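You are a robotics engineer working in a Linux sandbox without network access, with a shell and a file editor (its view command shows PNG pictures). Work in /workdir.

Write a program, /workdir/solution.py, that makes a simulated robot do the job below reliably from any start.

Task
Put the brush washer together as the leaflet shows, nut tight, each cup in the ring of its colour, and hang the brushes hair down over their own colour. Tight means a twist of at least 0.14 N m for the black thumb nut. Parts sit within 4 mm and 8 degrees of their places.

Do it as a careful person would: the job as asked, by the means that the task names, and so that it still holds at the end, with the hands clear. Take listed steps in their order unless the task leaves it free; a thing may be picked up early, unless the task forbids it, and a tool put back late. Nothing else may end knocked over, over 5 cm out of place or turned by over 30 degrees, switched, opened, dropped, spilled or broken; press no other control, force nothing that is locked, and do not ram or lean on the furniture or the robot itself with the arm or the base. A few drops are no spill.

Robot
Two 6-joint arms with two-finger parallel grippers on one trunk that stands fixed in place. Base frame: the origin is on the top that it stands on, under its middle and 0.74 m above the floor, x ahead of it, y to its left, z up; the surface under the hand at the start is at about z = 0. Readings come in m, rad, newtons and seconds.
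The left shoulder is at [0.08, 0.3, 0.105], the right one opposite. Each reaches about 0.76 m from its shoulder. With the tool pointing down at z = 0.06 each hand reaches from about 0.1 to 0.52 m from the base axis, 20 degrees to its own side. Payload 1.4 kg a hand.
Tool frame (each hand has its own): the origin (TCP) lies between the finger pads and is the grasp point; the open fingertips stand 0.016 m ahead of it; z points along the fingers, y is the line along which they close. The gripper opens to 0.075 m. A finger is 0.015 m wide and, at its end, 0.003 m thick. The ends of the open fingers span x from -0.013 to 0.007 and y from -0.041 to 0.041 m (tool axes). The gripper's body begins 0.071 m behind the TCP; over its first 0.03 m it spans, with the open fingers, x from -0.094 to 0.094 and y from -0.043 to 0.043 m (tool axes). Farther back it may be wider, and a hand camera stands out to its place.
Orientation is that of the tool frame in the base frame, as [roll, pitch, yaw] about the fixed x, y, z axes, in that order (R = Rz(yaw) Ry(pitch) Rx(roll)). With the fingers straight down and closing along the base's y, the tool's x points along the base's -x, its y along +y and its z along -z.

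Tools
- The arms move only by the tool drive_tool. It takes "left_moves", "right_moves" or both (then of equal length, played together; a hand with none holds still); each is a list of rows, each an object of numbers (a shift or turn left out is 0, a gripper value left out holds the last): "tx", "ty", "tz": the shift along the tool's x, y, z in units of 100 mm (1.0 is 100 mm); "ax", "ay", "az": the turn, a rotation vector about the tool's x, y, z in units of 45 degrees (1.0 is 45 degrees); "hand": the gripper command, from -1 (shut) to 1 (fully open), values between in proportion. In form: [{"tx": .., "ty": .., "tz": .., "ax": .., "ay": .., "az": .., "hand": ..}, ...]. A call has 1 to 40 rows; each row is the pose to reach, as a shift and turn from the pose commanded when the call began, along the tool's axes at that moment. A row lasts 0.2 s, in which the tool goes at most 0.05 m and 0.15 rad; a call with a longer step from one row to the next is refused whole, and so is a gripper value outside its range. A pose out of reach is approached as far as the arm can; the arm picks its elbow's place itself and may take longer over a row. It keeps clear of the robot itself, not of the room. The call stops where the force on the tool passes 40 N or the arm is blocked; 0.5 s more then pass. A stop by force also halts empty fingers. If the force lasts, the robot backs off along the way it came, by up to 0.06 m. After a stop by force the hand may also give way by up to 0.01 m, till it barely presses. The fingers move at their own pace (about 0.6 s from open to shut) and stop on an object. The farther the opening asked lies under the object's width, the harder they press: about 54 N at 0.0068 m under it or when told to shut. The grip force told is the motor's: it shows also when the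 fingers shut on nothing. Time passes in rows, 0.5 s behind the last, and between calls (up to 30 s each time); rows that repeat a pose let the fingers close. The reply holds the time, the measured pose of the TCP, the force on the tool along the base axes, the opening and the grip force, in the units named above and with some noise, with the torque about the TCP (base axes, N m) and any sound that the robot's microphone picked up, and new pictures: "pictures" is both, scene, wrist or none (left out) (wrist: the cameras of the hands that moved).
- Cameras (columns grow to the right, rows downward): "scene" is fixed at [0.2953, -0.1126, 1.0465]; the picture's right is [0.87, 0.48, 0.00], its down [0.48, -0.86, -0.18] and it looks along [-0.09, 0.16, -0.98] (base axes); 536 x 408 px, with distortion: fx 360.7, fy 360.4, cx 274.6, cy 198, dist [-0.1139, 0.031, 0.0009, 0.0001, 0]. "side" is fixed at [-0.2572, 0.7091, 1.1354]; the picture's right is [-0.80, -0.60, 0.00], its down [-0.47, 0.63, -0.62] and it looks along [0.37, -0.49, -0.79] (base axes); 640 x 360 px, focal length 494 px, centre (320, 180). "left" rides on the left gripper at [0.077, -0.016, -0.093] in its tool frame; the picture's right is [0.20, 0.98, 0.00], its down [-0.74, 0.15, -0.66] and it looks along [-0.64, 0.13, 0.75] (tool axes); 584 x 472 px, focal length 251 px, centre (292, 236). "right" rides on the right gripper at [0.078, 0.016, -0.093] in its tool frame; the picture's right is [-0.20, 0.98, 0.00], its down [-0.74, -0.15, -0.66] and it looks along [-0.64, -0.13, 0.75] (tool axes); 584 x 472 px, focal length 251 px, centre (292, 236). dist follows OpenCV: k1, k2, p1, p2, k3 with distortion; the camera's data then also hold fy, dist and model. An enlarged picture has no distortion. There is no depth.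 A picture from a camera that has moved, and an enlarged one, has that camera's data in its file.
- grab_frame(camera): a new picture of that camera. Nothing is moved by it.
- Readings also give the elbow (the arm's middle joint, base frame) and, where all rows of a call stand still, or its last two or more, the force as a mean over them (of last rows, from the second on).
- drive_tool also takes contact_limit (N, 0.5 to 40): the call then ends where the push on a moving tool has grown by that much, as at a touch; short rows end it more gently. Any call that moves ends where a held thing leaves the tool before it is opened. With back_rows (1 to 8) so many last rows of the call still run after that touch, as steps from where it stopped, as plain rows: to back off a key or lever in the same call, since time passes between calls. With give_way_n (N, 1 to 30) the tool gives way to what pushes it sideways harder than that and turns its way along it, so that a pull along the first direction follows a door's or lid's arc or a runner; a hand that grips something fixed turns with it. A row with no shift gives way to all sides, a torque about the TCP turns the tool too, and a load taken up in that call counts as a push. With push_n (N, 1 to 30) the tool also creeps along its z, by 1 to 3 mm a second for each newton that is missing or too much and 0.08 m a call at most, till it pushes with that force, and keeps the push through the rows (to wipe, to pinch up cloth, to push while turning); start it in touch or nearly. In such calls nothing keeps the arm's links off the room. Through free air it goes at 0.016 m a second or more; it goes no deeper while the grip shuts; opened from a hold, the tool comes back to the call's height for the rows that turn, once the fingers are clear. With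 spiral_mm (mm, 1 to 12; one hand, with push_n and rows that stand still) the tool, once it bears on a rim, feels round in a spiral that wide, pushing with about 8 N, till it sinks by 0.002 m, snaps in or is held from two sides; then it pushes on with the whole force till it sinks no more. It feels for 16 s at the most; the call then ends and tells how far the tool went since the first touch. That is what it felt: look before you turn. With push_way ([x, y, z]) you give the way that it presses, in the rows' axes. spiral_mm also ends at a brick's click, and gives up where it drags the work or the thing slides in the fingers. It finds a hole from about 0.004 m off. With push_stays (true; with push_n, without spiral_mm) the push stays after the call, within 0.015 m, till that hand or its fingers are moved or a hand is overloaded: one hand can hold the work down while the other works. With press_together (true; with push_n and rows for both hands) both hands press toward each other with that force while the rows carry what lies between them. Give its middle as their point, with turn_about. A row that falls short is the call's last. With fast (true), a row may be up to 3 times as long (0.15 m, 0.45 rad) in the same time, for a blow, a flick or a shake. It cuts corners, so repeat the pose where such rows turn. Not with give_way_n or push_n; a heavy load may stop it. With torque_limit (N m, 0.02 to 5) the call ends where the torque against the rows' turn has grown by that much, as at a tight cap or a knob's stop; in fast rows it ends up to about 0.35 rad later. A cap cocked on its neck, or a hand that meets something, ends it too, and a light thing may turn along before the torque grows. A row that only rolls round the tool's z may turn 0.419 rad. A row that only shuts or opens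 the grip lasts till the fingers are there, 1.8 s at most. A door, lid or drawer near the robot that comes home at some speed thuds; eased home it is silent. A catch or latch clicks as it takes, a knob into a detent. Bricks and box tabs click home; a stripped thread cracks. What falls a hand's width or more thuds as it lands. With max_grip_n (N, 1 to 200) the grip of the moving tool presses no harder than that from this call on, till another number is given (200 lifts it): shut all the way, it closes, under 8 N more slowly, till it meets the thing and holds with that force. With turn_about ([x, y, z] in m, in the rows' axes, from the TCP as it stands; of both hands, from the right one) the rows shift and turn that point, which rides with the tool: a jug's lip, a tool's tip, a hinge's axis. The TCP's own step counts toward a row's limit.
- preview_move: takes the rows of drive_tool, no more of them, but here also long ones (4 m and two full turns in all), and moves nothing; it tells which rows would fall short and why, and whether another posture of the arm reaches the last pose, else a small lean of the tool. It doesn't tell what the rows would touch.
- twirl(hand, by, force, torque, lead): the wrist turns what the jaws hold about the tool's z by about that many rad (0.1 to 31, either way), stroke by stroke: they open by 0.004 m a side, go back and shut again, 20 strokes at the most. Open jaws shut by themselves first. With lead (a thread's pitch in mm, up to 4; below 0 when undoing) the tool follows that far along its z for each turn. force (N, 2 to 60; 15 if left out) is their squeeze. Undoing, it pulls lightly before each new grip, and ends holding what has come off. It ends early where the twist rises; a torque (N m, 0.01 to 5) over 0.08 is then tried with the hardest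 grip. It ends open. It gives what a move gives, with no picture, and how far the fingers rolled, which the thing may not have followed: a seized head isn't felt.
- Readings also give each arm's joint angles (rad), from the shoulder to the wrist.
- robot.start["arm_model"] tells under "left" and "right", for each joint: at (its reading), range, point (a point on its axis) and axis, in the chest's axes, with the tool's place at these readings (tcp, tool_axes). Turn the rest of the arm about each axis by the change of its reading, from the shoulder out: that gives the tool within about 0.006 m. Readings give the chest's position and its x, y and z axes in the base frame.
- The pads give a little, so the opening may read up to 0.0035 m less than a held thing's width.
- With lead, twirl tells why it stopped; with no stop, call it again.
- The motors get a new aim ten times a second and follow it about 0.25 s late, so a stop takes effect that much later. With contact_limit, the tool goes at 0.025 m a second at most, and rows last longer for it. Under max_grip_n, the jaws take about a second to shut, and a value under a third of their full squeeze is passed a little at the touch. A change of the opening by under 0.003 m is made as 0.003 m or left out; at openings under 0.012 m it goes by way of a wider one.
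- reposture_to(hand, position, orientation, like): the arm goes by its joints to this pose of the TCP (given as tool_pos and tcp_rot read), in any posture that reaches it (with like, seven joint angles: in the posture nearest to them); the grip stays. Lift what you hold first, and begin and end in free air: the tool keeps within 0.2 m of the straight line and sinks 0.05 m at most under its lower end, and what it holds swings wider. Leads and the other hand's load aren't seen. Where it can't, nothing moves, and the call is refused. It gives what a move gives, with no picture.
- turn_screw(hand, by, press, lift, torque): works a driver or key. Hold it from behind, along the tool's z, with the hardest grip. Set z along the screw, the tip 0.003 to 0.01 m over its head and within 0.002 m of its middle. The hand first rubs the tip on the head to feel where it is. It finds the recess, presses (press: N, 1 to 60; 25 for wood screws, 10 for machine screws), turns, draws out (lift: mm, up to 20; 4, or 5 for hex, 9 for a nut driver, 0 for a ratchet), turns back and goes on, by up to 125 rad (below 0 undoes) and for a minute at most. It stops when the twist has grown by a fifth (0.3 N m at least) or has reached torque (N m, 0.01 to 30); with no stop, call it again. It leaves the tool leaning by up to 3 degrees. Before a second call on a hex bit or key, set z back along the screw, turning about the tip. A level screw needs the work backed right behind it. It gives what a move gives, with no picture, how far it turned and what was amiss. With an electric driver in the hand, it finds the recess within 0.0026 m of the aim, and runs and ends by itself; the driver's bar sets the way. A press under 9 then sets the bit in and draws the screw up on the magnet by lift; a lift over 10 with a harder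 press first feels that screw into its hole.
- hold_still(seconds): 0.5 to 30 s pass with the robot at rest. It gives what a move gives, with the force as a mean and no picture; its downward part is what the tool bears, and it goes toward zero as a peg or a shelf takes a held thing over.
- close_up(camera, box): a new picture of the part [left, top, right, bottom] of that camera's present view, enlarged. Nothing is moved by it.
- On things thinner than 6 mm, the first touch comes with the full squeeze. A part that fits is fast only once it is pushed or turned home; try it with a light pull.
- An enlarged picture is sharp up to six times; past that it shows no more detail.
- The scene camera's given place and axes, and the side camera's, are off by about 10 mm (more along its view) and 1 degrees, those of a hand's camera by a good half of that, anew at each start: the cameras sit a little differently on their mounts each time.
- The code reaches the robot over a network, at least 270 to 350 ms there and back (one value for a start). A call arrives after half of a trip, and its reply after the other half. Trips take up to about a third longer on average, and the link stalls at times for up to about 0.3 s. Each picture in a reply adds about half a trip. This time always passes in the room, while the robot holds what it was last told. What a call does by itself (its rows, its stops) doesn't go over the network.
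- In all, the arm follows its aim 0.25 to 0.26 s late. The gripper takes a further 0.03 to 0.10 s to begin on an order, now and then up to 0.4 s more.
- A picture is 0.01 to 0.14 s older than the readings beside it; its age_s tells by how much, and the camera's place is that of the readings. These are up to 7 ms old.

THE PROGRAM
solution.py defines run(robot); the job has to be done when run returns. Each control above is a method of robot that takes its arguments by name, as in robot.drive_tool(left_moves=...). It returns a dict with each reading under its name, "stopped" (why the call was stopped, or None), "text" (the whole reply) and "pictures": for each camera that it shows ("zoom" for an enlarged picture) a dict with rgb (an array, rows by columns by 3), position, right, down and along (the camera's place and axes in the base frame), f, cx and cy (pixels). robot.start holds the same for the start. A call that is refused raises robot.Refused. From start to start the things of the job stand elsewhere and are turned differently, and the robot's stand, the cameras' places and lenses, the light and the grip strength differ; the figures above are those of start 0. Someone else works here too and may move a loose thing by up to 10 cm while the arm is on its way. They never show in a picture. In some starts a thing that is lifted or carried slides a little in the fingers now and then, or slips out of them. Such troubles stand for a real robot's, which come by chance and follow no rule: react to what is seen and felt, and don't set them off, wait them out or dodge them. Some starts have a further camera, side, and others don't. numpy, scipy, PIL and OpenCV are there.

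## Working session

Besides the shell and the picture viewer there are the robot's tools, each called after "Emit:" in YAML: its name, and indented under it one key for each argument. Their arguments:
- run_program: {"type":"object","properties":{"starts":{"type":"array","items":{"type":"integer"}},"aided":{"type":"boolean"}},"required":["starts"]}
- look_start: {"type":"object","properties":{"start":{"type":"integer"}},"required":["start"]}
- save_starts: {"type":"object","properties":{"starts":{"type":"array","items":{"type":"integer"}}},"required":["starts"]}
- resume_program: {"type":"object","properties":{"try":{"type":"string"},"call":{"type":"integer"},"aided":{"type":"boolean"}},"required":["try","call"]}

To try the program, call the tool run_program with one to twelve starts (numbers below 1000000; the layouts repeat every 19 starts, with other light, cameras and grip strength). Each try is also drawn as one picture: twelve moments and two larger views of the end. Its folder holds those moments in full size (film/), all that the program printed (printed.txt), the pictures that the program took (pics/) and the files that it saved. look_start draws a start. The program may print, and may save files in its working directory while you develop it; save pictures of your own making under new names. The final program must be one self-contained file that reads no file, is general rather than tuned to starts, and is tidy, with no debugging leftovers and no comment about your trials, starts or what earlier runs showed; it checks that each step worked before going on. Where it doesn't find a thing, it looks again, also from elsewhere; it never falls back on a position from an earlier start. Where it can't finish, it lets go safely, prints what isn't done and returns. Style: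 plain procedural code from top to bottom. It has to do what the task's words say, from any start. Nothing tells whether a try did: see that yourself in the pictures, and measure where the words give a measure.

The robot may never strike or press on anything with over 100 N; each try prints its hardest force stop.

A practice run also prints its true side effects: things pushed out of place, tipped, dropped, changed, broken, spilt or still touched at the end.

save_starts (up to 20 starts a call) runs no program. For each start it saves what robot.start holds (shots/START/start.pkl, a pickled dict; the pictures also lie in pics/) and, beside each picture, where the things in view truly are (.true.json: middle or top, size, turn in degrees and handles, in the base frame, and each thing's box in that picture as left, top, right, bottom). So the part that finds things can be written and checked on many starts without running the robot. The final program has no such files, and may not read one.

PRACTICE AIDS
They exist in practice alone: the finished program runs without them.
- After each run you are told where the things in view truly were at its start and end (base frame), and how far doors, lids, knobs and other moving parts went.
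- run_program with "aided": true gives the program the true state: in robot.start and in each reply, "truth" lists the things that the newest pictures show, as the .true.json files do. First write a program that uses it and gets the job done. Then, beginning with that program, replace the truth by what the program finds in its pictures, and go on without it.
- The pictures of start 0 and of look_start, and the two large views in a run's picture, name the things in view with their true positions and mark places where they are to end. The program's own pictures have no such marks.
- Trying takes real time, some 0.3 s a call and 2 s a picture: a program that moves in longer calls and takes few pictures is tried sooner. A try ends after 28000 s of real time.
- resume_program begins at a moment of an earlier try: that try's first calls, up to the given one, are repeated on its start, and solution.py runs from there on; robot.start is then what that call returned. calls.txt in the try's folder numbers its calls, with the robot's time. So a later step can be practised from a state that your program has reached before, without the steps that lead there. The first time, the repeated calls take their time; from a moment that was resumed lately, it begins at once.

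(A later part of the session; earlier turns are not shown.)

```bash
cd /workdir; ls; wc -l src/*.py; ls dev; ls runs 2>/dev/null | tail -5
```

```text
__pycache__
dev
pics
runs
shots
solution.py
src
start0
view
  101 src/1_head.py
  168 src/2_arm.py
  237 src/3_room.py
  232 src/4a_outline.py
  190 src/4b_sight.py
  263 src/4c_find.py
  167 src/5_plan.py
   96 src/5b_calib.py
  472 src/6_job.py
   37 src/7_run.py
 1963 total
base0.py
cal008.pkl
dog.py
e1.py
e2.py
e3.py
e4.py
e5.py
e6.py
ed.py
f1.py
f2.py
g1.py
g2.py
g3.py
g4.py
g5.py
g6.py
g7.py
g8.py
geo.py
harness.py
kin.py
lib.py
mk.sh
mock.py
mont.py
p1.py
p2.py
p3.py
p4.py
p5.py
p6.py
p7.py
p8.py
r1.py
r2.py
t1.py
v1.py
v2.py
v3.py
v4.py
v5.py
v6.py
v7.py
v8.py
w1.py
w2.py
w3.py
021_start8
022_start0
022_start2
022_start3
022_start5
```

```bash
cd /workdir; cat src/1_head.py src/2_arm.py
```

```text
"""Put the brush washer together and hang the brushes.

Things are found by fitting their outlines to pictures: first with the scene
camera, then from close by with a hand's camera. Each arm is calibrated on its
own fingers and on the washer's base. Lengths are in m and angles in rad,
except in the tables of shapes, which are in mm. Poses are 4 x 4 matrices.
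"""
import cv2
import numpy as np
from scipy.optimize import least_squares
from scipy.spatial import ConvexHull
from scipy.spatial.transform import Rotation

MM = 1e-3
DEG = np.pi / 180
UP = np.array([0.0, 0.0, 1.0])
HANDS = ("left", "right")
COLOURS = ("blue", "red", "yellow")

CELL = {}    # the robot, its scene camera and the random numbers of the planner
ARMS = {}    # for each hand: calibration, joint angles, opening and what it holds
THINGS = {}  # for each thing: kind, colour, pose and, once fitted in, its seat on the base


class Trouble(Exception):
    """A step did not work as planned."""


# ---------------------------------------------------------------- geometry

def frame(R=np.eye(3), p=np.zeros(3)):
    """Pose from a rotation and a position; either may be a stack."""
    R, p = np.asarray(R), np.asarray(p)
    T = np.zeros(np.broadcast_shapes(R.shape[:-2], p.shape[:-1]) + (4, 4))
    T[..., :3, :3], T[..., :3, 3], T[..., 3, 3] = R, p, 1
    return T


def spin(axis, angle):
    """Rotation about the x, y or z axis (0, 1, 2)."""
    i, j = (axis + 1) % 3, (axis + 2) % 3
    R = np.zeros(np.shape(angle) + (3, 3))
    R[..., axis, axis] = 1
    R[..., i, i] = R[..., j, j] = np.cos(angle)
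    R[..., j, i], R[..., i, j] = np.sin(angle), -np.sin(angle)
    return R


def nudge(x):
    """Pose from a shift and a rotation vector."""
    x = np.asarray(x, float)
    return frame(Rotation.from_rotvec(x[..., 3:]).as_matrix(), x[..., :3])


def gap(A, B):
    """Shift and rotation vector that lead from pose A to pose B, in A's axes."""
    D = np.linalg.inv(A) @ B
    return np.concatenate([D[..., :3, 3], Rotation.from_matrix(D[..., :3, :3]).as_rotvec()], -1)


def carry(T, points):
    """Points given in the frame T, in the frame that T is given in."""
    return np.asarray(points) @ T[:3, :3].T + T[:3, 3]


def shifted(T, shift):
    return frame(p=shift) @ T


def raised(tool, height):
    """The tool's pose moved upward, square to the line along which the fingers close."""
    across = tool[..., :3, 1]
    return shifted(tool, height * unit(UP - across * across[..., 2:]))


def pointing_down(yaw, tilt):
    """Tool axes with the fingers down, tilted away from the hand's camera."""
    return spin(2, yaw) @ np.diag([-1.0, 1.0, -1.0]) @ spin(1, -np.asarray(tilt))


def length(v):
    return np.linalg.norm(v, axis=-1)


def heading(v):
    return np.arctan2(v[..., 1], v[..., 0])


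def unit(v):
    return v / length(v)[..., None]


def other_hand(hand):
    return HANDS[1 - HANDS.index(hand)]


def grid_of(*axes):
    """All combinations of the given values, one to a row."""
    return np.stack(np.meshgrid(*axes, indexing="ij"), -1).reshape(-1, len(axes))


# ---------------------------------------------------------------- arm

SHOULDERS = {"left": np.array([0.06, 0.3, 0.105]), "right": np.array([0.06, -0.3, 0.105])}
LOWEST = np.array([-2.5, -1.536, 0.035, -1.536, -1.536, -2.059])
HIGHEST = np.array([2.5, 2.059, 3.054, 1.536, 1.536, 2.059])
FRICTION = np.array([4, 8, 8, 5, 8, 6]) * 1e-3  # how far each joint trails its command
READY = np.array([0, 0.45, 1.3, 1.4, 0, 0])
RESTS = {"left": np.array([1.85, 0.15, 1.45, 1.35, 0, 0]),
         "right": np.array([-0.9, -0.35, 1.75, 1.25, 0, 0])}
MOUNTS = {"left": nudge([0.07751, -0.0161, -0.09337, -0.59918, -0.48836, 1.30371]),
          "right": nudge([0.0776, 0.01614, -0.09269, -0.51459, -0.63262, 1.68974])}
WIDEST = 0.075
STRETCHED = 0.4  # elbow angle under which the arm is too straight for fine work


def links(q):
    """Frames of upper arm, forearm, wrist and tool, from the shoulder's axis."""
    swing, shoulder, elbow, pitch, yaw, roll = np.moveaxis(np.asarray(q), -1, 0)
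    upper = frame(spin(2, swing)) @ frame(spin(1, shoulder), [0.02, 0, 0])
    fore = upper @ frame(spin(1, elbow - np.pi / 2), [0, 0, 0.264])
    wrist = fore @ frame(spin(1, pitch), [0.245, 0, 0.06])
    hand = wrist @ frame(spin(2, yaw) @ spin(1, np.pi / 2) @ spin(2, roll), [0.074, 0, 0])
    return upper, fore, wrist, hand @ frame(p=[0.044, 0, 0.1663])


def angles(T):
    """Joint angles for a tool pose from the shoulder's axis; NaN out of reach."""
    W = T[..., :3, 3] - 0.1663 * T[..., :3, 2] - 0.044 * T[..., :3, 0]
    swing = heading(W)
    R = spin(2, -swing) @ T[..., :3, :3]
    yaw = np.arcsin(np.clip(R[..., 1, 2], -1, 1))
    slope = (np.arctan2(-R[..., 2, 2], R[..., 0, 2]) + np.pi / 2) % (2 * np.pi) - np.pi / 2
    rest = spin(1, -np.pi / 2) @ spin(2, -yaw) @ spin(1, -slope) @ R
    out = length(W[..., :2]) - 0.02 - 0.074 * np.cos(slope)
    high = W[..., 2] + 0.074 * np.sin(slope)
    a, b, d = 0.264, np.hypot(0.245, 0.06), np.hypot(out, high)
    with np.errstate(invalid="ignore"):
        shoulder = np.arctan2(out, high) - np.arccos((a * a + d * d - b * b) / (2 * a * d))
    fore = np.arctan2(a * np.cos(shoulder) - high, out - a * np.sin(shoulder)) + np.arctan2(0.06, 0.245)
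    return np.stack([swing, shoulder, fore - shoulder + np.pi / 2, slope - fore, yaw,
                     heading(rest[..., :, 0])], -1)


def tool_pose(hand, q=None):
    """Where the tool truly is at these joint readings (the present ones if left out)."""
    arm = ARMS[hand]
    return shifted(links((arm["q"] if q is None else q) + arm["offsets"])[3], arm["origin"])


def joints_for(hand, T):
    """The joint readings at which the tool truly has this pose."""
    return angles(shifted(T, -ARMS[hand]["origin"])) - ARMS[hand]["offsets"]


def joint_room(q):
    """Angle to the nearest joint limit."""
    return np.nan_to_num(np.minimum(q - LOWEST, HIGHEST - q).min(-1), nan=-1)


def take_readings(reply):
    for hand in HANDS:
        R = Rotation.from_euler("xyz", reply[hand + "_tcp_rot"]).as_matrix()
        ARMS[hand]["q"] = angles(frame(R, reply[hand + "_tool_pos"] - SHOULDERS[hand]))
        ARMS[hand]["width"] = reply[hand + "_width"]
        ARMS[hand]["squeeze"] = reply[hand + "_finger_force"]
        ARMS[hand]["posture"] = list(reply[hand + "_joint angles"])
    return reply


def forget_aim(hand):
    """After a stop the commanded pose lies about where the tool has got to."""
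    ARMS[hand].update(aim=ARMS[hand]["q"], way=np.zeros(6), aim_known=False)


def in_short_steps(aims, stride):
    """The rows of joint angles after the first, with more put in where a step is too long for one row."""
    steps = gap(links(aims[:-1])[3], links(aims[1:])[3])
    counts = np.maximum(length(steps[:, :3]) / 0.045, length(steps[:, 3:]) / 0.135) // stride + 1
    return np.vstack([np.linspace(a, b, int(count) + 1)[1:] for a, b, count in zip(aims, aims[1:], counts)])


def drive(hand, aims, opening=None, **limits):
    """Command these joint angles, one set to a row. Returns why it ended early, or None."""
    arm = ARMS[hand]
    aims = in_short_steps(np.vstack([arm["aim"], np.clip(aims, LOWEST, HIGHEST)]), 3 if "fast" in limits else 1)
    for first in range(0, len(aims), 40):
        part = aims[first:first + 40]
        steps = gap(links(arm["aim"])[3], links(part)[3]) / ([0.1] * 3 + [45 * DEG] * 3)
        rows = [dict(zip(("tx", "ty", "tz", "ax", "ay", "az"), step.tolist())) for step in steps]
        if opening is not None:
            rows = [dict(row, hand=float(2 * opening / WIDEST - 1)) for row in rows]
        try:
            reply = take_readings(CELL["robot"].drive_tool(**{hand + "_moves": rows}, **limits))
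        except CELL["robot"].Refused as refusal:
            raise Trouble(f"a move of the {hand} arm was refused: {refusal}")
        arm["aim"] = part[-1]
        dev_reply(hand, reply)  #DEV
        if reply["stopped"] or np.abs(arm["aim"] - arm["q"]).max() > 0.06:
            forget_aim(hand)
            return reply["stopped"] or "the arm fell short"
    return None


def follow(hand, path, opening=None, **limits):
    """Move through these joint angles, leading each joint by what its friction holds it back."""
    arm = ARMS[hand]
    if joint_room(np.array(path)).min() < -0.06:
        raise Trouble("the pose is out of reach")
    aims, last = [], arm["q"]
    for q in path:
        moving = np.abs(q - last) > 0.0015
        arm["way"] = np.where(moving, np.sign(q - last), arm["way"])
        last = np.where(moving, q, last)
        aims.append(q + FRICTION * arm["way"])
    return drive(hand, np.array(aims), opening, **limits)


def joint_line(a, b, pace=1.0):
    """Joint angles from a to b, in steps that fit into one row each."""
    poses = links(np.linspace(a, b, 21))[3]
    steps = gap(poses[:-1], poses[1:])
    count = 20 * max(length(steps[:, :3]).max() / 0.035, length(steps[:, 3:]).max() / 0.105) / pace
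    return np.linspace(a, b, int(count) + 2)[1:]


def straight_line(hand, start, goal, step=0.008):
    """Joint angles that take the tool along a straight line."""
    way = gap(start, goal)
    count = int(max(length(way[:3]) / step, length(way[3:]) / 0.06)) + 1
    return joints_for(hand, start @ nudge(np.outer(np.arange(1, count + 1) / count, way)))


def slide(hand, goal, step=0.008, **limits):
    """Move the tool straight to the goal. Returns why it ended early, or None."""
    return follow(hand, straight_line(hand, tool_pose(hand), goal, step), **limits)


def settle(hand, goal, within, **limits):
    """Slide down to the goal, and come in anew until the readings agree with it."""
    for tries_left in (3, 2, 1, 0):
        stop = slide(hand, goal, 0.006, **limits)
        miss = np.abs(tool_pose(hand)[:3, 3] - goal[:3, 3])
        if stop or not tries_left or (miss < np.multiply(within, MM)).all():
            return stop
        arm = ARMS[hand]
        arm.update(aim=arm["aim"] + 0.4 * (arm["q"] - joints_for(hand, goal)), aim_known=False)
        slide(hand, raised(goal, 0.005), 0.006)


def renew_aim(hand):
    """Command the present pose outright, so that rows count from a known pose again."""
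    arm = ARMS[hand]
    q = np.clip(arm["q"], LOWEST + 0.02, HIGHEST - 0.02)
    T = shifted(links(q)[3], SHOULDERS[hand])
    try:
        take_readings(CELL["robot"].reposture_to(
            hand=hand, position=T[:3, 3].tolist(), like=arm["posture"],
            orientation=Rotation.from_matrix(T[:3, :3]).as_euler("xyz").tolist()))
        arm.update(aim=q, aim_known=True)
    except CELL["robot"].Refused:
        forget_aim(hand)


def set_fingers(hand, opening, force=200):
    drive(hand, np.array([ARMS[hand]["aim"]] * 2), opening, max_grip_n=force)
    return ARMS[hand]["width"]
```

```bash
cd /workdir; cat src/3_room.py src/4a_outline.py
```

```text
# ---------------------------------------------------------------- shapes and clearance

def tube(inner, outer, bottom, top, at=np.eye(4)):
    return at, True, np.array([inner, outer, bottom, top]) * MM


def block(half_x, half_y, bottom, top, at=np.eye(4)):
    return at, False, np.array([half_x, half_y, bottom, top]) * MM


def around(k, radius=0.0):
    """Frame on the k-th of the washer's three spokes."""
    return frame(spin(2, k * 120 * DEG)) @ frame(p=[radius * MM, 0, 0])


HEADROOM = 0.045  # on its way the arm keeps over whatever may stand on the table
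LEAFLET_LEAN = frame(spin(1, 30 * DEG))
SOLIDS = {
    "base": [tube(0, 91.6, 0, 12), tube(8.5, 17, 12, 36)] + [tube(28, 32, 12, 18.5, around(k, 52)) for k in range(3)],
    "cup": [tube(25, 27, 0, 45), tube(0, 26, 0, 4)],
    "grid": [tube(0, 22, 0, 7), tube(0, 3, 7, 40), tube(0, 6, 40, 54)],
    "post": [tube(0, 8, 3, 94), tube(0, 6, 94, 111), tube(0, 3, 111, 126)],
    "hanger": [tube(6.5, 16.5, 0, 20)] + [block(13, 9, 0, 9.5, around(k, 28)) for k in range(3)]
    + [block(12, 27, 0, 10, around(k, 52)) for k in range(3)],
    "nut": [tube(3, 13.5, 6, 16), tube(0, 7.5, 0, 6)],
    "brush": [tube(0, 4, 10, 24), tube(0, 5, 24, 140), tube(0, 9.5, 71.5, 76.5), tube(0, 3, 140, 170)],
    "leaflet": [block(5, 215, 0, 325, LEAFLET_LEAN)],
}
# Balls (x, y, z, radius) that enclose a thing while it is carried.
BULK = {
    "cup": [[14 * np.cos(a), 14 * np.sin(a), z, 16] for a in np.arange(6) * 60 * DEG for z in (13, 32)],
    "grid": [[15 * np.cos(a), 15 * np.sin(a), 5, 9] for a in np.arange(6) * 60 * DEG] + [[0, 0, 25, 6]],
    "post": [[0, 0, z, 9] for z in range(8, 125, 11)],
    "hanger": [[*(spin(2, k * 120 * DEG) @ [x, y, 7]), 13] for k in range(3)
               for x, y in ((10, 0), (30, 0), (52, 0), (52, 18), (52, -18))],
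    "nut": [[0, 0, 10, 14]],
    "brush": [[0, 0, z, 6] for z in range(5, 170, 8)],
}
# One finger, layer by layer: z, from x, to x, thickness.
FINGER = [(14.5, -6.2, 6.2, 3), (10.5, -10, 6.5, 3.6), (6, -13, 7, 4.2), (1, -17, 7, 4.8), (-4.5, -21, 7.5, 5.4),
          (-11, -25, 8, 6), (-18, -30, 8, 9), (-27, -37, 8, 13), (-38, -53, 8, 17.5), (-50, -76, 9, 23),
          (-62, -94, 12, 27)]
FINGER_BALLS = np.array([[x, t / 2, z, t / 2] for z, a, b, t in FINGER
                         for x in np.linspace(a + t / 2, b - t / 2, int((b - a) / max(t, 5)) + 1)]) * MM
PALM_BALLS = np.array([[x, y, -77, 19] for x in (-78, -53, -28, -4) for y in (-32, -11, 11, 32)]
                      + [[-44, 0, -112, 38], [-44, 0, -140, 38], [-44, 0, -166, 42]]) * MM
ROUGH_HAND = np.array([[-44, 0, -166, 44], [-44, 0, -120, 44], [-65, 0, -70, 50], [-15, 0, -70, 54], [-8, 0, -15, 48]]) * MM
LINK_BALLS = [np.array(balls) * MM for balls in (
    [[0, 0, z, 42] for z in (70, 120, 170, 220, 264)],
    [[x, 0, 60, 42] for x in (40, 90, 140, 190)],
    [[0, 0, 0, 50], [35, 0, 40, 42], [74, 0, 60, 44]])]


def hand_balls(hand, opening, camera=True):
    """Balls that fill the hand, in the tool's frame; the fingers' come first."""
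    finger = FINGER_BALLS + [0, opening / 2, 0, 0]
    balls = [finger, finger * [1, -1, 1, 1], PALM_BALLS]
    if camera:
        lens = ARMS[hand]["mount"][:3, 3]
        balls += [np.c_[np.linspace([-0.015, 0, -0.125], lens, 6)[1:], [0.009] * 4 + [0.023]]]
    return np.concatenate(balls)


def rough_balls(hand, q):
    """A few large balls that enclose the arm with its hand and camera."""
    lens = ARMS[hand]["mount"][:3, 3]
    balls = np.r_[ROUGH_HAND, [[*lens, 0.032], [0.025, 0, -0.11, 0.025]]]
    return robot_balls(hand, q, balls)


def room_between(a, b):
    """Least distance between two sets of balls; either may be a stack of sets."""
    a, b = a[..., :, None, :], b[..., None, :, :]
    return (length(a[..., :3] - b[..., :3]) - a[..., 3] - b[..., 3]).min((-1, -2))


def placed_balls(T, balls):
    """Balls given in the frame T, or in each of a stack of frames."""
    centres = balls[:, :3] @ np.swapaxes(T[..., :3, :3], -1, -2) + T[..., None, :3, 3]
    return np.concatenate([centres, np.broadcast_to(balls[:, 3:], centres.shape[:-1] + (1,))], -1)


def robot_balls(hand, q, balls):
    """The arm's own balls and the given ones of its hand, in the base frame."""
    frames = [shifted(T, ARMS[hand]["origin"]) for T in links(q + ARMS[hand]["offsets"])]
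    return np.concatenate([placed_balls(T, b) for T, b in zip(frames, LINK_BALLS + [balls])], -2)


def solids_of(kind, pose):
    return [(pose @ at, round_, size) for at, round_, size in SOLIDS[kind]]


def lowest_point(kind, pose):
    """Height of the thing's lowest point, for a pose or a stack of them."""
    up = pose[..., 2, 2].clip(-1, 1)
    return pose[..., 2, 3] + np.min([np.minimum(bottom * up, top * up) - radius * np.sqrt(1 - up ** 2)
                                     for _, round_, (_, radius, bottom, top) in SOLIDS[kind] if round_], 0)


def room_of(name, poses):
    """Least distance from the thing, at each of these poses, to all others."""
    balls = placed_balls(poses, np.array(BULK[THINGS[name]["kind"]]) * MM)
    free = np.min([distance_to(solid, balls[..., :3].reshape(-1, 3)) for solid in known_solids([name])], 0)
    return (free.reshape(balls.shape[:-1]) - balls[..., 3]).min(-1)


def body_of(kind, pose):
    """Points that span the thing."""
    corners = [carry(at, grid_of([-(b if round_ else a), b if round_ else a], [-b, b], [bottom, top]))
               for at, round_, (a, b, bottom, top) in solids_of(kind, pose)]
    return np.vstack(corners)


def fixed_solids():
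    """Camera mast, the arms' feet and the rack under the brushes."""
    solids = [tube(0, 58, 0, 80), tube(0, 32, 0, 620, frame(spin(1, -17 * DEG))),
              block(80, 60, 540, 720, frame(p=[-0.11, 0, 0]))]
    solids += [tube(0, 52, 0, 135, frame(p=SHOULDERS[hand] * [1, 1, 0])) for hand in HANDS]
    return solids + CELL["rack"]


def known_solids(without=()):
    solids = fixed_solids()
    for name, thing in THINGS.items():
        if thing["pose"] is not None and name not in without:
            solids += solids_of(thing["kind"], thing["pose"])
    return solids


def distance_to(solid, points):
    at, round_, (a, b, bottom, top) = solid
    x, y, z = ((points - at[:3, 3]) @ at[:3, :3]).T
    if round_:
        side = np.hypot(x, y) - b
        side = np.maximum(side, a - b - side) if a else side
    else:
        side = outside(np.abs(x) - a, np.abs(y) - b)
    return outside(side, np.maximum(bottom - z, z - top))


def outside(a, b):
    """Distance to a corner, from the distances to its two faces."""
    return np.hypot(np.maximum(a, 0), np.maximum(b, 0)) + np.minimum(np.maximum(a, b), 0)


def clearance(hand, q, opening, load=None, without=(), floor=0.0, alone=False):
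    """Least free distance round the arm for each row of q.

    load: kind and pose in the tool of what it carries. alone: the other arm will be at rest.
    """
    balls = hand_balls(hand, opening)
    if load:
        balls = np.concatenate([balls, placed_balls(load[1], np.array(BULK[load[0]]) * MM)])
    body = robot_balls(hand, q, balls)
    arm_count = body.shape[1] - len(balls)
    centres, radii = body[..., :3].reshape(-1, 3), body[..., 3].ravel()
    free = np.minimum(centres[:, 2] - floor, 0.70 - centres[:, 0]).clip(max=0.08)
    if THINGS["leaflet"]["pose"] is not None:
        others = block(60, 500, 0, 300, THINGS["leaflet"]["pose"] @ frame(p=[0, -0.7, 0]) @ LEAFLET_LEAN
                       @ frame(p=[0.05, 0, 0]))
        free = np.minimum(free, distance_to(others, centres))
    upper_arm = np.tile(np.arange(body.shape[1]) < len(LINK_BALLS[0]), len(body))
    for solid in known_solids(without):
        at, _, size = solid
        offset = centres - at[:3, 3]
        reach = np.hypot(size[:2].max() * 1.5, size[3]) + 0.07
        near = np.flatnonzero((np.einsum("ij,ij->i", offset, offset) < reach ** 2) & ~upper_arm)
        free[near] = np.minimum(free[near], distance_to(solid, centres[near]))
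    free = (free - radii).reshape(body.shape[:2]).min(1)
    palm, other = body[:, arm_count + 2 * len(FINGER_BALLS):], other_hand(hand)
    beside = rough_balls(other, RESTS[other] if alone else ARMS[other]["q"])
    over_others = np.maximum(palm[..., 2] - 0.03, 0.06 - beyond_area(palm)) - palm[..., 3]
    return np.min([free, over_others.min(1), room_between(palm, body[:, :len(LINK_BALLS[0]) + 2]) - 0.008,
                   room_between(rough_balls(hand, q), beside) - 0.025], 0)


def beyond_area(points):
    """How far the points are outside the part of the table where the things of this job stood."""
    return (points[..., :2] @ CELL["area"][:, :2].T + CELL["area"][:, 2]).max(-1)


def route(hand, goal):
    """Waypoints in joint angles from here to the goal, round everything that is known."""
    arm, rng = ARMS[hand], CELL["rng"]
    load = arm["holds"] and (THINGS[arm["holds"]]["kind"], arm["grip"])
    ends = np.array([arm["q"], goal])
    end_room = clearance(hand, ends, arm["width"], load, floor=HEADROOM)

    def free(a, b):
        q = np.linspace(a, b, int(np.abs(b - a).max() / 0.025) + 2)
        needed = (end_room - 0.002 + 0.06 * length(q[:, None] - ends)).min(1).clip(max=0.02)
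        return all((clearance(hand, q[part], arm["width"], load, floor=HEADROOM) > needed[part]).all()
                   for part in (slice(None, None, -8), slice(None)))

    if free(*ends):
        return [goal]
    trees, highest = [[[ends[0]]], [[ends[1]]]], tool_pose(hand, ends)[:, 2, 3].max() + (0.03 if load else 0.2)
    for count in range(1500):
        tree, other = trees[count % 2], trees[1 - count % 2]
        target = ends[0] + rng.uniform(-0.1, 1.1) * (goal - ends[0]) + rng.normal(0, min(0.7, 0.15 + count / 500), 6)
        target = np.clip(target, LOWEST + 0.05, HIGHEST - 0.05)
        branch = min(tree, key=lambda chain: length(chain[-1] - target))
        step = branch[-1] + (target - branch[-1]) * min(1, rng.uniform(0.2, 1.2) / length(target - branch[-1]))
        if tool_pose(hand, step)[2, 3] > highest + count / 3000 or not free(branch[-1], step):
            continue
        tree.append(branch + [step])
        meeting = min(other, key=lambda chain: length(chain[-1] - step))
        if free(step, meeting[-1]):
            path = (tree[-1] + meeting[::-1])[::1 if count % 2 == 0 else -1]
            short, at = [], 0
            while at < len(path) - 1:
                at = next(k for k in range(len(path) - 1, at, -1) if k == at + 1 or free(path[at], path[k]))
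                short.append(path[at])
            dev_note("route", hand, count, len(short))  #DEV
            return short
    raise Trouble("there is no free way to the pose")


def travel(hand, goal, opening=None):
    """Go to these joint angles through free air, setting the fingers on the way."""
    arm = ARMS[hand]
    if joint_room(goal) < -0.06:
        raise Trouble("the pose is out of reach")
    arm["watches"] = False
    if not arm["aim_known"]:
        renew_aim(hand)
    path = [arm["q"]]
    for waypoint in route(hand, goal):
        line = joint_line(path[-1], waypoint, 0.75 if arm["holds"] else 1.0)
        path += [*line, waypoint]
    stop = follow(hand, path[1:], opening)
    for each in HANDS:
        check_hold(each)
    if stop:
        raise Trouble(f"the {hand} arm was stopped on its way: {stop}")


# ---------------------------------------------------------------- outlines

# An outline is a table of edge points in the thing's frame: place, direction along the edge,
# direction out of the thing, and the mix of red, green and blue that is stronger inside.
SHADES = {"red": [0.7, -0.7, 0], "yellow": [0, 0.7, -0.7], "blue": [-0.7, 0, 0.7], "warm": [0.7, 0, -0.7],
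          "dark": [-0.05, -0.35, -0.6], "white": [1, 0, 0], "any": [0, 0, 0],
          "red on white": [0.2, -0.9, 0], "yellow on white": [0, 0.2, -0.9], "blue on white": [-0.9, 0, 0.2]}


def edge_points(places, along, out, shade):
    return np.hstack(np.broadcast_arrays(places, along, out, np.array(SHADES[shade], float)))


def line(a, b, out, shade, count):
    a, b = np.array(a, float), np.array(b, float)
    return edge_points(np.linspace(a, b, count + 2)[1:-1], b - a, out, shade)


def spokes(turns):
    return np.c_[np.cos(turns), np.sin(turns), 0 * turns]


def circle(radius, height, shade, count):
    out = spokes(np.arange(count) * 2 * np.pi / count)
    return edge_points(radius * out + height * UP, np.cross(UP, out), out, shade)


def facing(points, eye):
    return np.einsum("ij,ij->i", eye - points[:, :3], points[:, 6:9]) > 0


def rim(eye, radius, bottom, top, shade, count, hollow=False):
    """The two half circles that bound a round wall as seen from the eye."""
    low, high = circle(radius, bottom, shade, count), circle(radius, top, shade, count)
    if hollow:
        low[:, 6:9] = high[:, 6:9] = -low[:, 6:9]
    near = facing(high, eye)
    return np.vstack([low[near == (eye[2] > bottom)], high[near != (eye[2] > top)]])


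def flanks(eye, profile, shade, count):
    """The two sides of a turned shape, given as (height, radius) pairs."""
    parts = []
    for (z0, r0), (z1, r1) in zip(profile, profile[1:]):
        z, r = np.linspace([z0, r0], [z1, r1], 2 * count + 1)[1::2].T
        slope = (r1 - r0) / (z1 - z0)
        cosine = (r + slope * (eye[2] - z)) / max(length(eye[:2]), 1)
        for side in (-1, 1):
            out = spokes(heading(eye) + side * np.arccos(cosine.clip(-1, 1)))
            points = edge_points(r[:, None] * out + np.outer(z, UP), slope * out + UP, out, shade)
            parts.append(points[np.abs(cosine) < 0.95])
    return np.vstack(parts)


def band(eye, radius, height, way, shade):
    """The edge across a rod, on the side that faces the eye."""
    out = spokes(heading(eye) + np.linspace(-0.6, 0.6, 4))
    return edge_points(radius * out + height * UP, np.cross(UP, out), way * UP, shade)


def corners(across, height):
    return across / 3 ** 0.5 * spokes(np.arange(6) * 60 * DEG) + height * UP


def socket(across, height):
    ends = corners(across, height)
    return np.vstack([line(a, b, (a + b) * [1, 1, 0], "dark", 4) for a, b in zip(ends, np.roll(ends, 1, 0))])


def on_spokes(eye, part):
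    """A part that stands 52 mm out on each of the three spokes."""
    parts = []
    for k in range(3):
        R, at = spin(2, k * 120 * DEG), 52 * spokes(np.array([k * 120 * DEG]))[0]
        points = part((eye - at) @ R, COLOURS[k])
        parts.append(np.c_[points[:, :3] @ R.T + at, points[:, 3:6] @ R.T, points[:, 6:9] @ R.T, points[:, 9:]])
    return np.vstack(parts)


def base_outline(eye, _):
    def ring(eye, colour):
        shade = colour + " on white"
        outer = rim(eye, 32, 12, 18.5, shade, 36)
        filled = THINGS[colour + " cup"]["seated"]
        return outer if filled else np.vstack([outer, rim(eye, 28, 12, 18.5, shade, 24, hollow=True)])

    plate = circle(91.6, 12, "white", 72)
    parts = [plate[~facing(plate, eye * [0.6, 0.6, 1])], on_spokes(eye, ring)]
    return np.vstack(parts + [socket(16.4, 36)] * (not THINGS["post"]["seated"]))


def cup_outline(eye, thing):
    colour = thing["colour"]
    mouth = [rim(eye, 25, 45, 45, colour, 40, hollow=True)] * bool(eye[2] > 55)
    points = np.vstack([rim(eye, 27, 0, 44.6, colour, 40), flanks(eye, [(4, 27), (43, 27)], colour, 8), *mouth])
    return points[points[:, 2] > 14] if thing["seated"] else points


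def grid_outline(eye, _):
    return np.vstack([rim(eye, 21.8, 0, 7.4, "dark", 40), rim(eye, 5.6, 40, 53.7, "dark", 12),
                      flanks(eye, [(41, 5.6), (53, 5.6)], "dark", 4), flanks(eye, [(22, 2.8), (38, 2.8)], "dark", 3)])


def nut_outline(eye, _):
    boss = circle(7.5, 0, "dark", 16)
    return np.vstack([rim(eye, 13.7, 6, 16, "dark", 36), flanks(eye, [(7, 13.9), (15, 13.9)], "dark", 4),
                      circle(3, 16, "dark", 8), boss[facing(boss, eye)], flanks(eye, [(0.5, 7.5), (5, 7.5)], "dark", 2)])


def post_outline(eye, _):
    parts = [flanks(eye, [(115, 3), (125, 3)], "any", 3), band(eye, 2, 126, 1, "any")]
    for across, bottom, top, count in ((16, 3, 94, 10), (12, 96, 110.5, 3)):
        ends = corners(across, 0)
        faces = ends + np.roll(ends, 1, 0)
        seen = np.einsum("ij,ij->i", faces, eye - ends) > 0.25 * length(faces) * length(eye[:2])
        for k in range(6):
            if seen[k] or seen[(k + 1) % 6]:
                parts.append(line(ends[k] + bottom * UP, ends[k] + top * UP, np.cross(UP, eye), "any", count))
            if seen[k]:
                parts.append(line(ends[k] + top * UP, ends[k - 1] + top * UP, UP, "any", 2))
            if seen[k] and bottom < 10:
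                parts.append(line(ends[k] + bottom * UP, ends[k - 1] + bottom * UP, UP, "any", 2))
    return np.vstack(parts)


def hanger_outline(eye, _):
    def head(eye, _):
        parts = []
        for side in (-1, 1):
            parts.append(circle(6.25, 10, "dark", 12) + np.r_[0, 15 * side, np.zeros(10)])
            walls = np.vstack([line([-7, 27 * side, 10], [7, 27 * side, 10], [0, side, 0], "white", 3),
                               line([-33, 9 * side, 9.5], [-13, 9 * side, 9.5], [0, side, 0], "white", 4),
                               line([12 * side, 8, 10], [12 * side, 23, 10], [side, 0, 0], "white", 3),
                               line([12 * side, -8, 10], [12 * side, -23, 10], [side, 0, 0], "white", 3)])
            parts.append(walls[~facing(walls, eye)])
        return np.vstack(parts)

    return np.vstack([on_spokes(eye, head), socket(12.5, 20), circle(16.5, 20, "any", 18)])


def brush_outline(eye, thing):
    colour = thing["colour"]
    handle = [(79, 5.25), (102, 5.25), (125, 5.2), (148, 4.35), (167, 2.9)]
    return np.vstack([
        flanks(eye, [(3, 1.3), (9, 3.4), (16, 4.8), (23, 4.5)], "warm", 2), band(eye, 4.5, 24, 1, "warm"),
        flanks(eye, [(26, 4.6), (44, 5.2)], "any", 3), band(eye, 5.25, 48.5, -1, colour),
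        flanks(eye, [(50, 5.25), (69, 5.25)], colour, 4), flanks(eye, [(72.5, 9.4), (75.5, 9.4)], "dark", 2),
        band(eye, 8.5 if eye[2] > 74 else 5.3, 71.5, -1, "dark"),
        band(eye, 8.5 if eye[2] < 74 else 5.3, 76.5, 1, "dark"),
        flanks(eye, handle, colour, 4), band(eye, 1.5, 170, 1, colour)])


def leaflet_outline(*_):
    ends = carry(LEAFLET_LEAN, [[0, 210, 240], [0, 210, 0], [0, -210, 0], [0, -210, 240]])
    return np.vstack([line(a, b, a + b - 2 * ends.mean(0), "white", count)
                      for a, b, count in zip(ends, ends[1:], (18, 40, 18))])


def finger_outline(eye, thing):
    parts, half = [], thing["opening"] / MM / 2
    for side in (-1, 1):
        tip, bend, root, inner, back, heel = np.array(
            [[6.24, 3, 16], [7.83, 6.02, -11], [7.7, 21.45, -48], [6.24, 0, 16], [-6.24, 0, 16], [-38.3, 0, -30]]
        ) * [1, side, 1] + [0, side * half, 0]
        parts += [line(tip, bend, [0, side, 0], "dark", 8), line(bend, root, [0, side, 0], "dark", 9),
                  line(inner, tip, UP, "dark", 2)]
        if side * eye[1] < half - 4:
            parts.append(line(back, heel, [0, -side, 0], "dark", 14))
        if side * eye[1] < half - 12:
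            parts.append(line(inner, back, [0, -side, 0], "dark", 3))
    return np.vstack(parts)


OUTLINES = {"base": base_outline, "cup": cup_outline, "grid": grid_outline, "nut": nut_outline,
            "post": post_outline, "hanger": hanger_outline, "brush": brush_outline,
            "leaflet": leaflet_outline, "fingers": finger_outline}


def blocked_by(solid, points, eye):
    """Which of the points the solid hides from the eye."""
    at, round_, (a, b, bottom, top) = solid
    skin = 0.9 * MM
    start = (points - at[:3, 3]) @ at[:3, :3]
    way = (eye - points) @ at[:3, :3] + 1e-9
    cuts = [(np.array([[bottom + skin], [top - skin]]) - start[:, 2]) / way[:, 2]]
    if round_:
        square = np.einsum("ij,ij->i", way[:, :2], way[:, :2])
        middle = -np.einsum("ij,ij->i", start[:, :2], way[:, :2]) / square
        inside = (b - skin) ** 2 - length(start[:, :2] + middle[:, None] * way[:, :2]) ** 2
        cuts.append(middle + np.array([[-1], [1]]) * np.sqrt(inside.clip(0) / square))
    else:
        cuts += [(np.array([[skin - half], [half - skin]]) - start[:, k]) / way[:, k] for k, half in enumerate((a, b))]
    enter, leave = np.min(cuts, 1).max(0).clip(0), np.max(cuts, 1).min(0).clip(max=1)
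    hit = leave > enter
    if round_ and a:
        hit &= np.maximum(*[length(start[:, :2] + t[:, None] * way[:, :2]) for t in (enter, leave)]) > a + skin
    return hit


def hidden(points, eye, solids, balls=()):
    hit = np.zeros(len(points), bool)
    for solid in solids:
        hit |= blocked_by(solid, points, eye)
    if len(balls):
        way, to_ball = points - eye, balls[:, :3] - eye
        share = ((way @ to_ball.T) / length(way)[:, None] ** 2).clip(0, 1)
        hit |= (length(share[..., None] * way[:, None] - to_ball) < balls[:, 3]).any(1)
    return hit


def part_outline(view, thing, pose):
    """Edge points of the thing at this pose, in the base frame, but for those that it hides itself."""
    eye = (view["pose"][:3, 3] - pose[:3, 3]) @ pose[:3, :3]
    points = OUTLINES[thing["kind"]](eye / MM, thing)
    if thing["kind"] not in ("leaflet", "fingers", "post", "brush"):
        points = points[~hidden(points[:, :3] * MM, eye, SOLIDS[thing["kind"]])]
    R = pose[:3, :3]
    return np.c_[carry(pose, points[:, :3] * MM), points[:, 3:6] @ R.T, points[:, 6:9] @ R.T, points[:, 9:]]


def outline(view, thing, pose):
    """The thing's edge points; those of the base take in the cups that stand on it."""
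    points, solids = [part_outline(view, thing, pose)], []
    if thing["kind"] == "base":
        for cup in THINGS.values():
            if cup["kind"] == "cup" and cup["seated"]:
                points.append(part_outline(view, cup, pose @ cup["seat"]))
                solids += solids_of("cup", pose @ cup["seat"])
    points = np.vstack(points)
    return points[~hidden(points[:, :3], view["pose"][:3, 3], solids + solids_of("base", pose))] if solids else points
```

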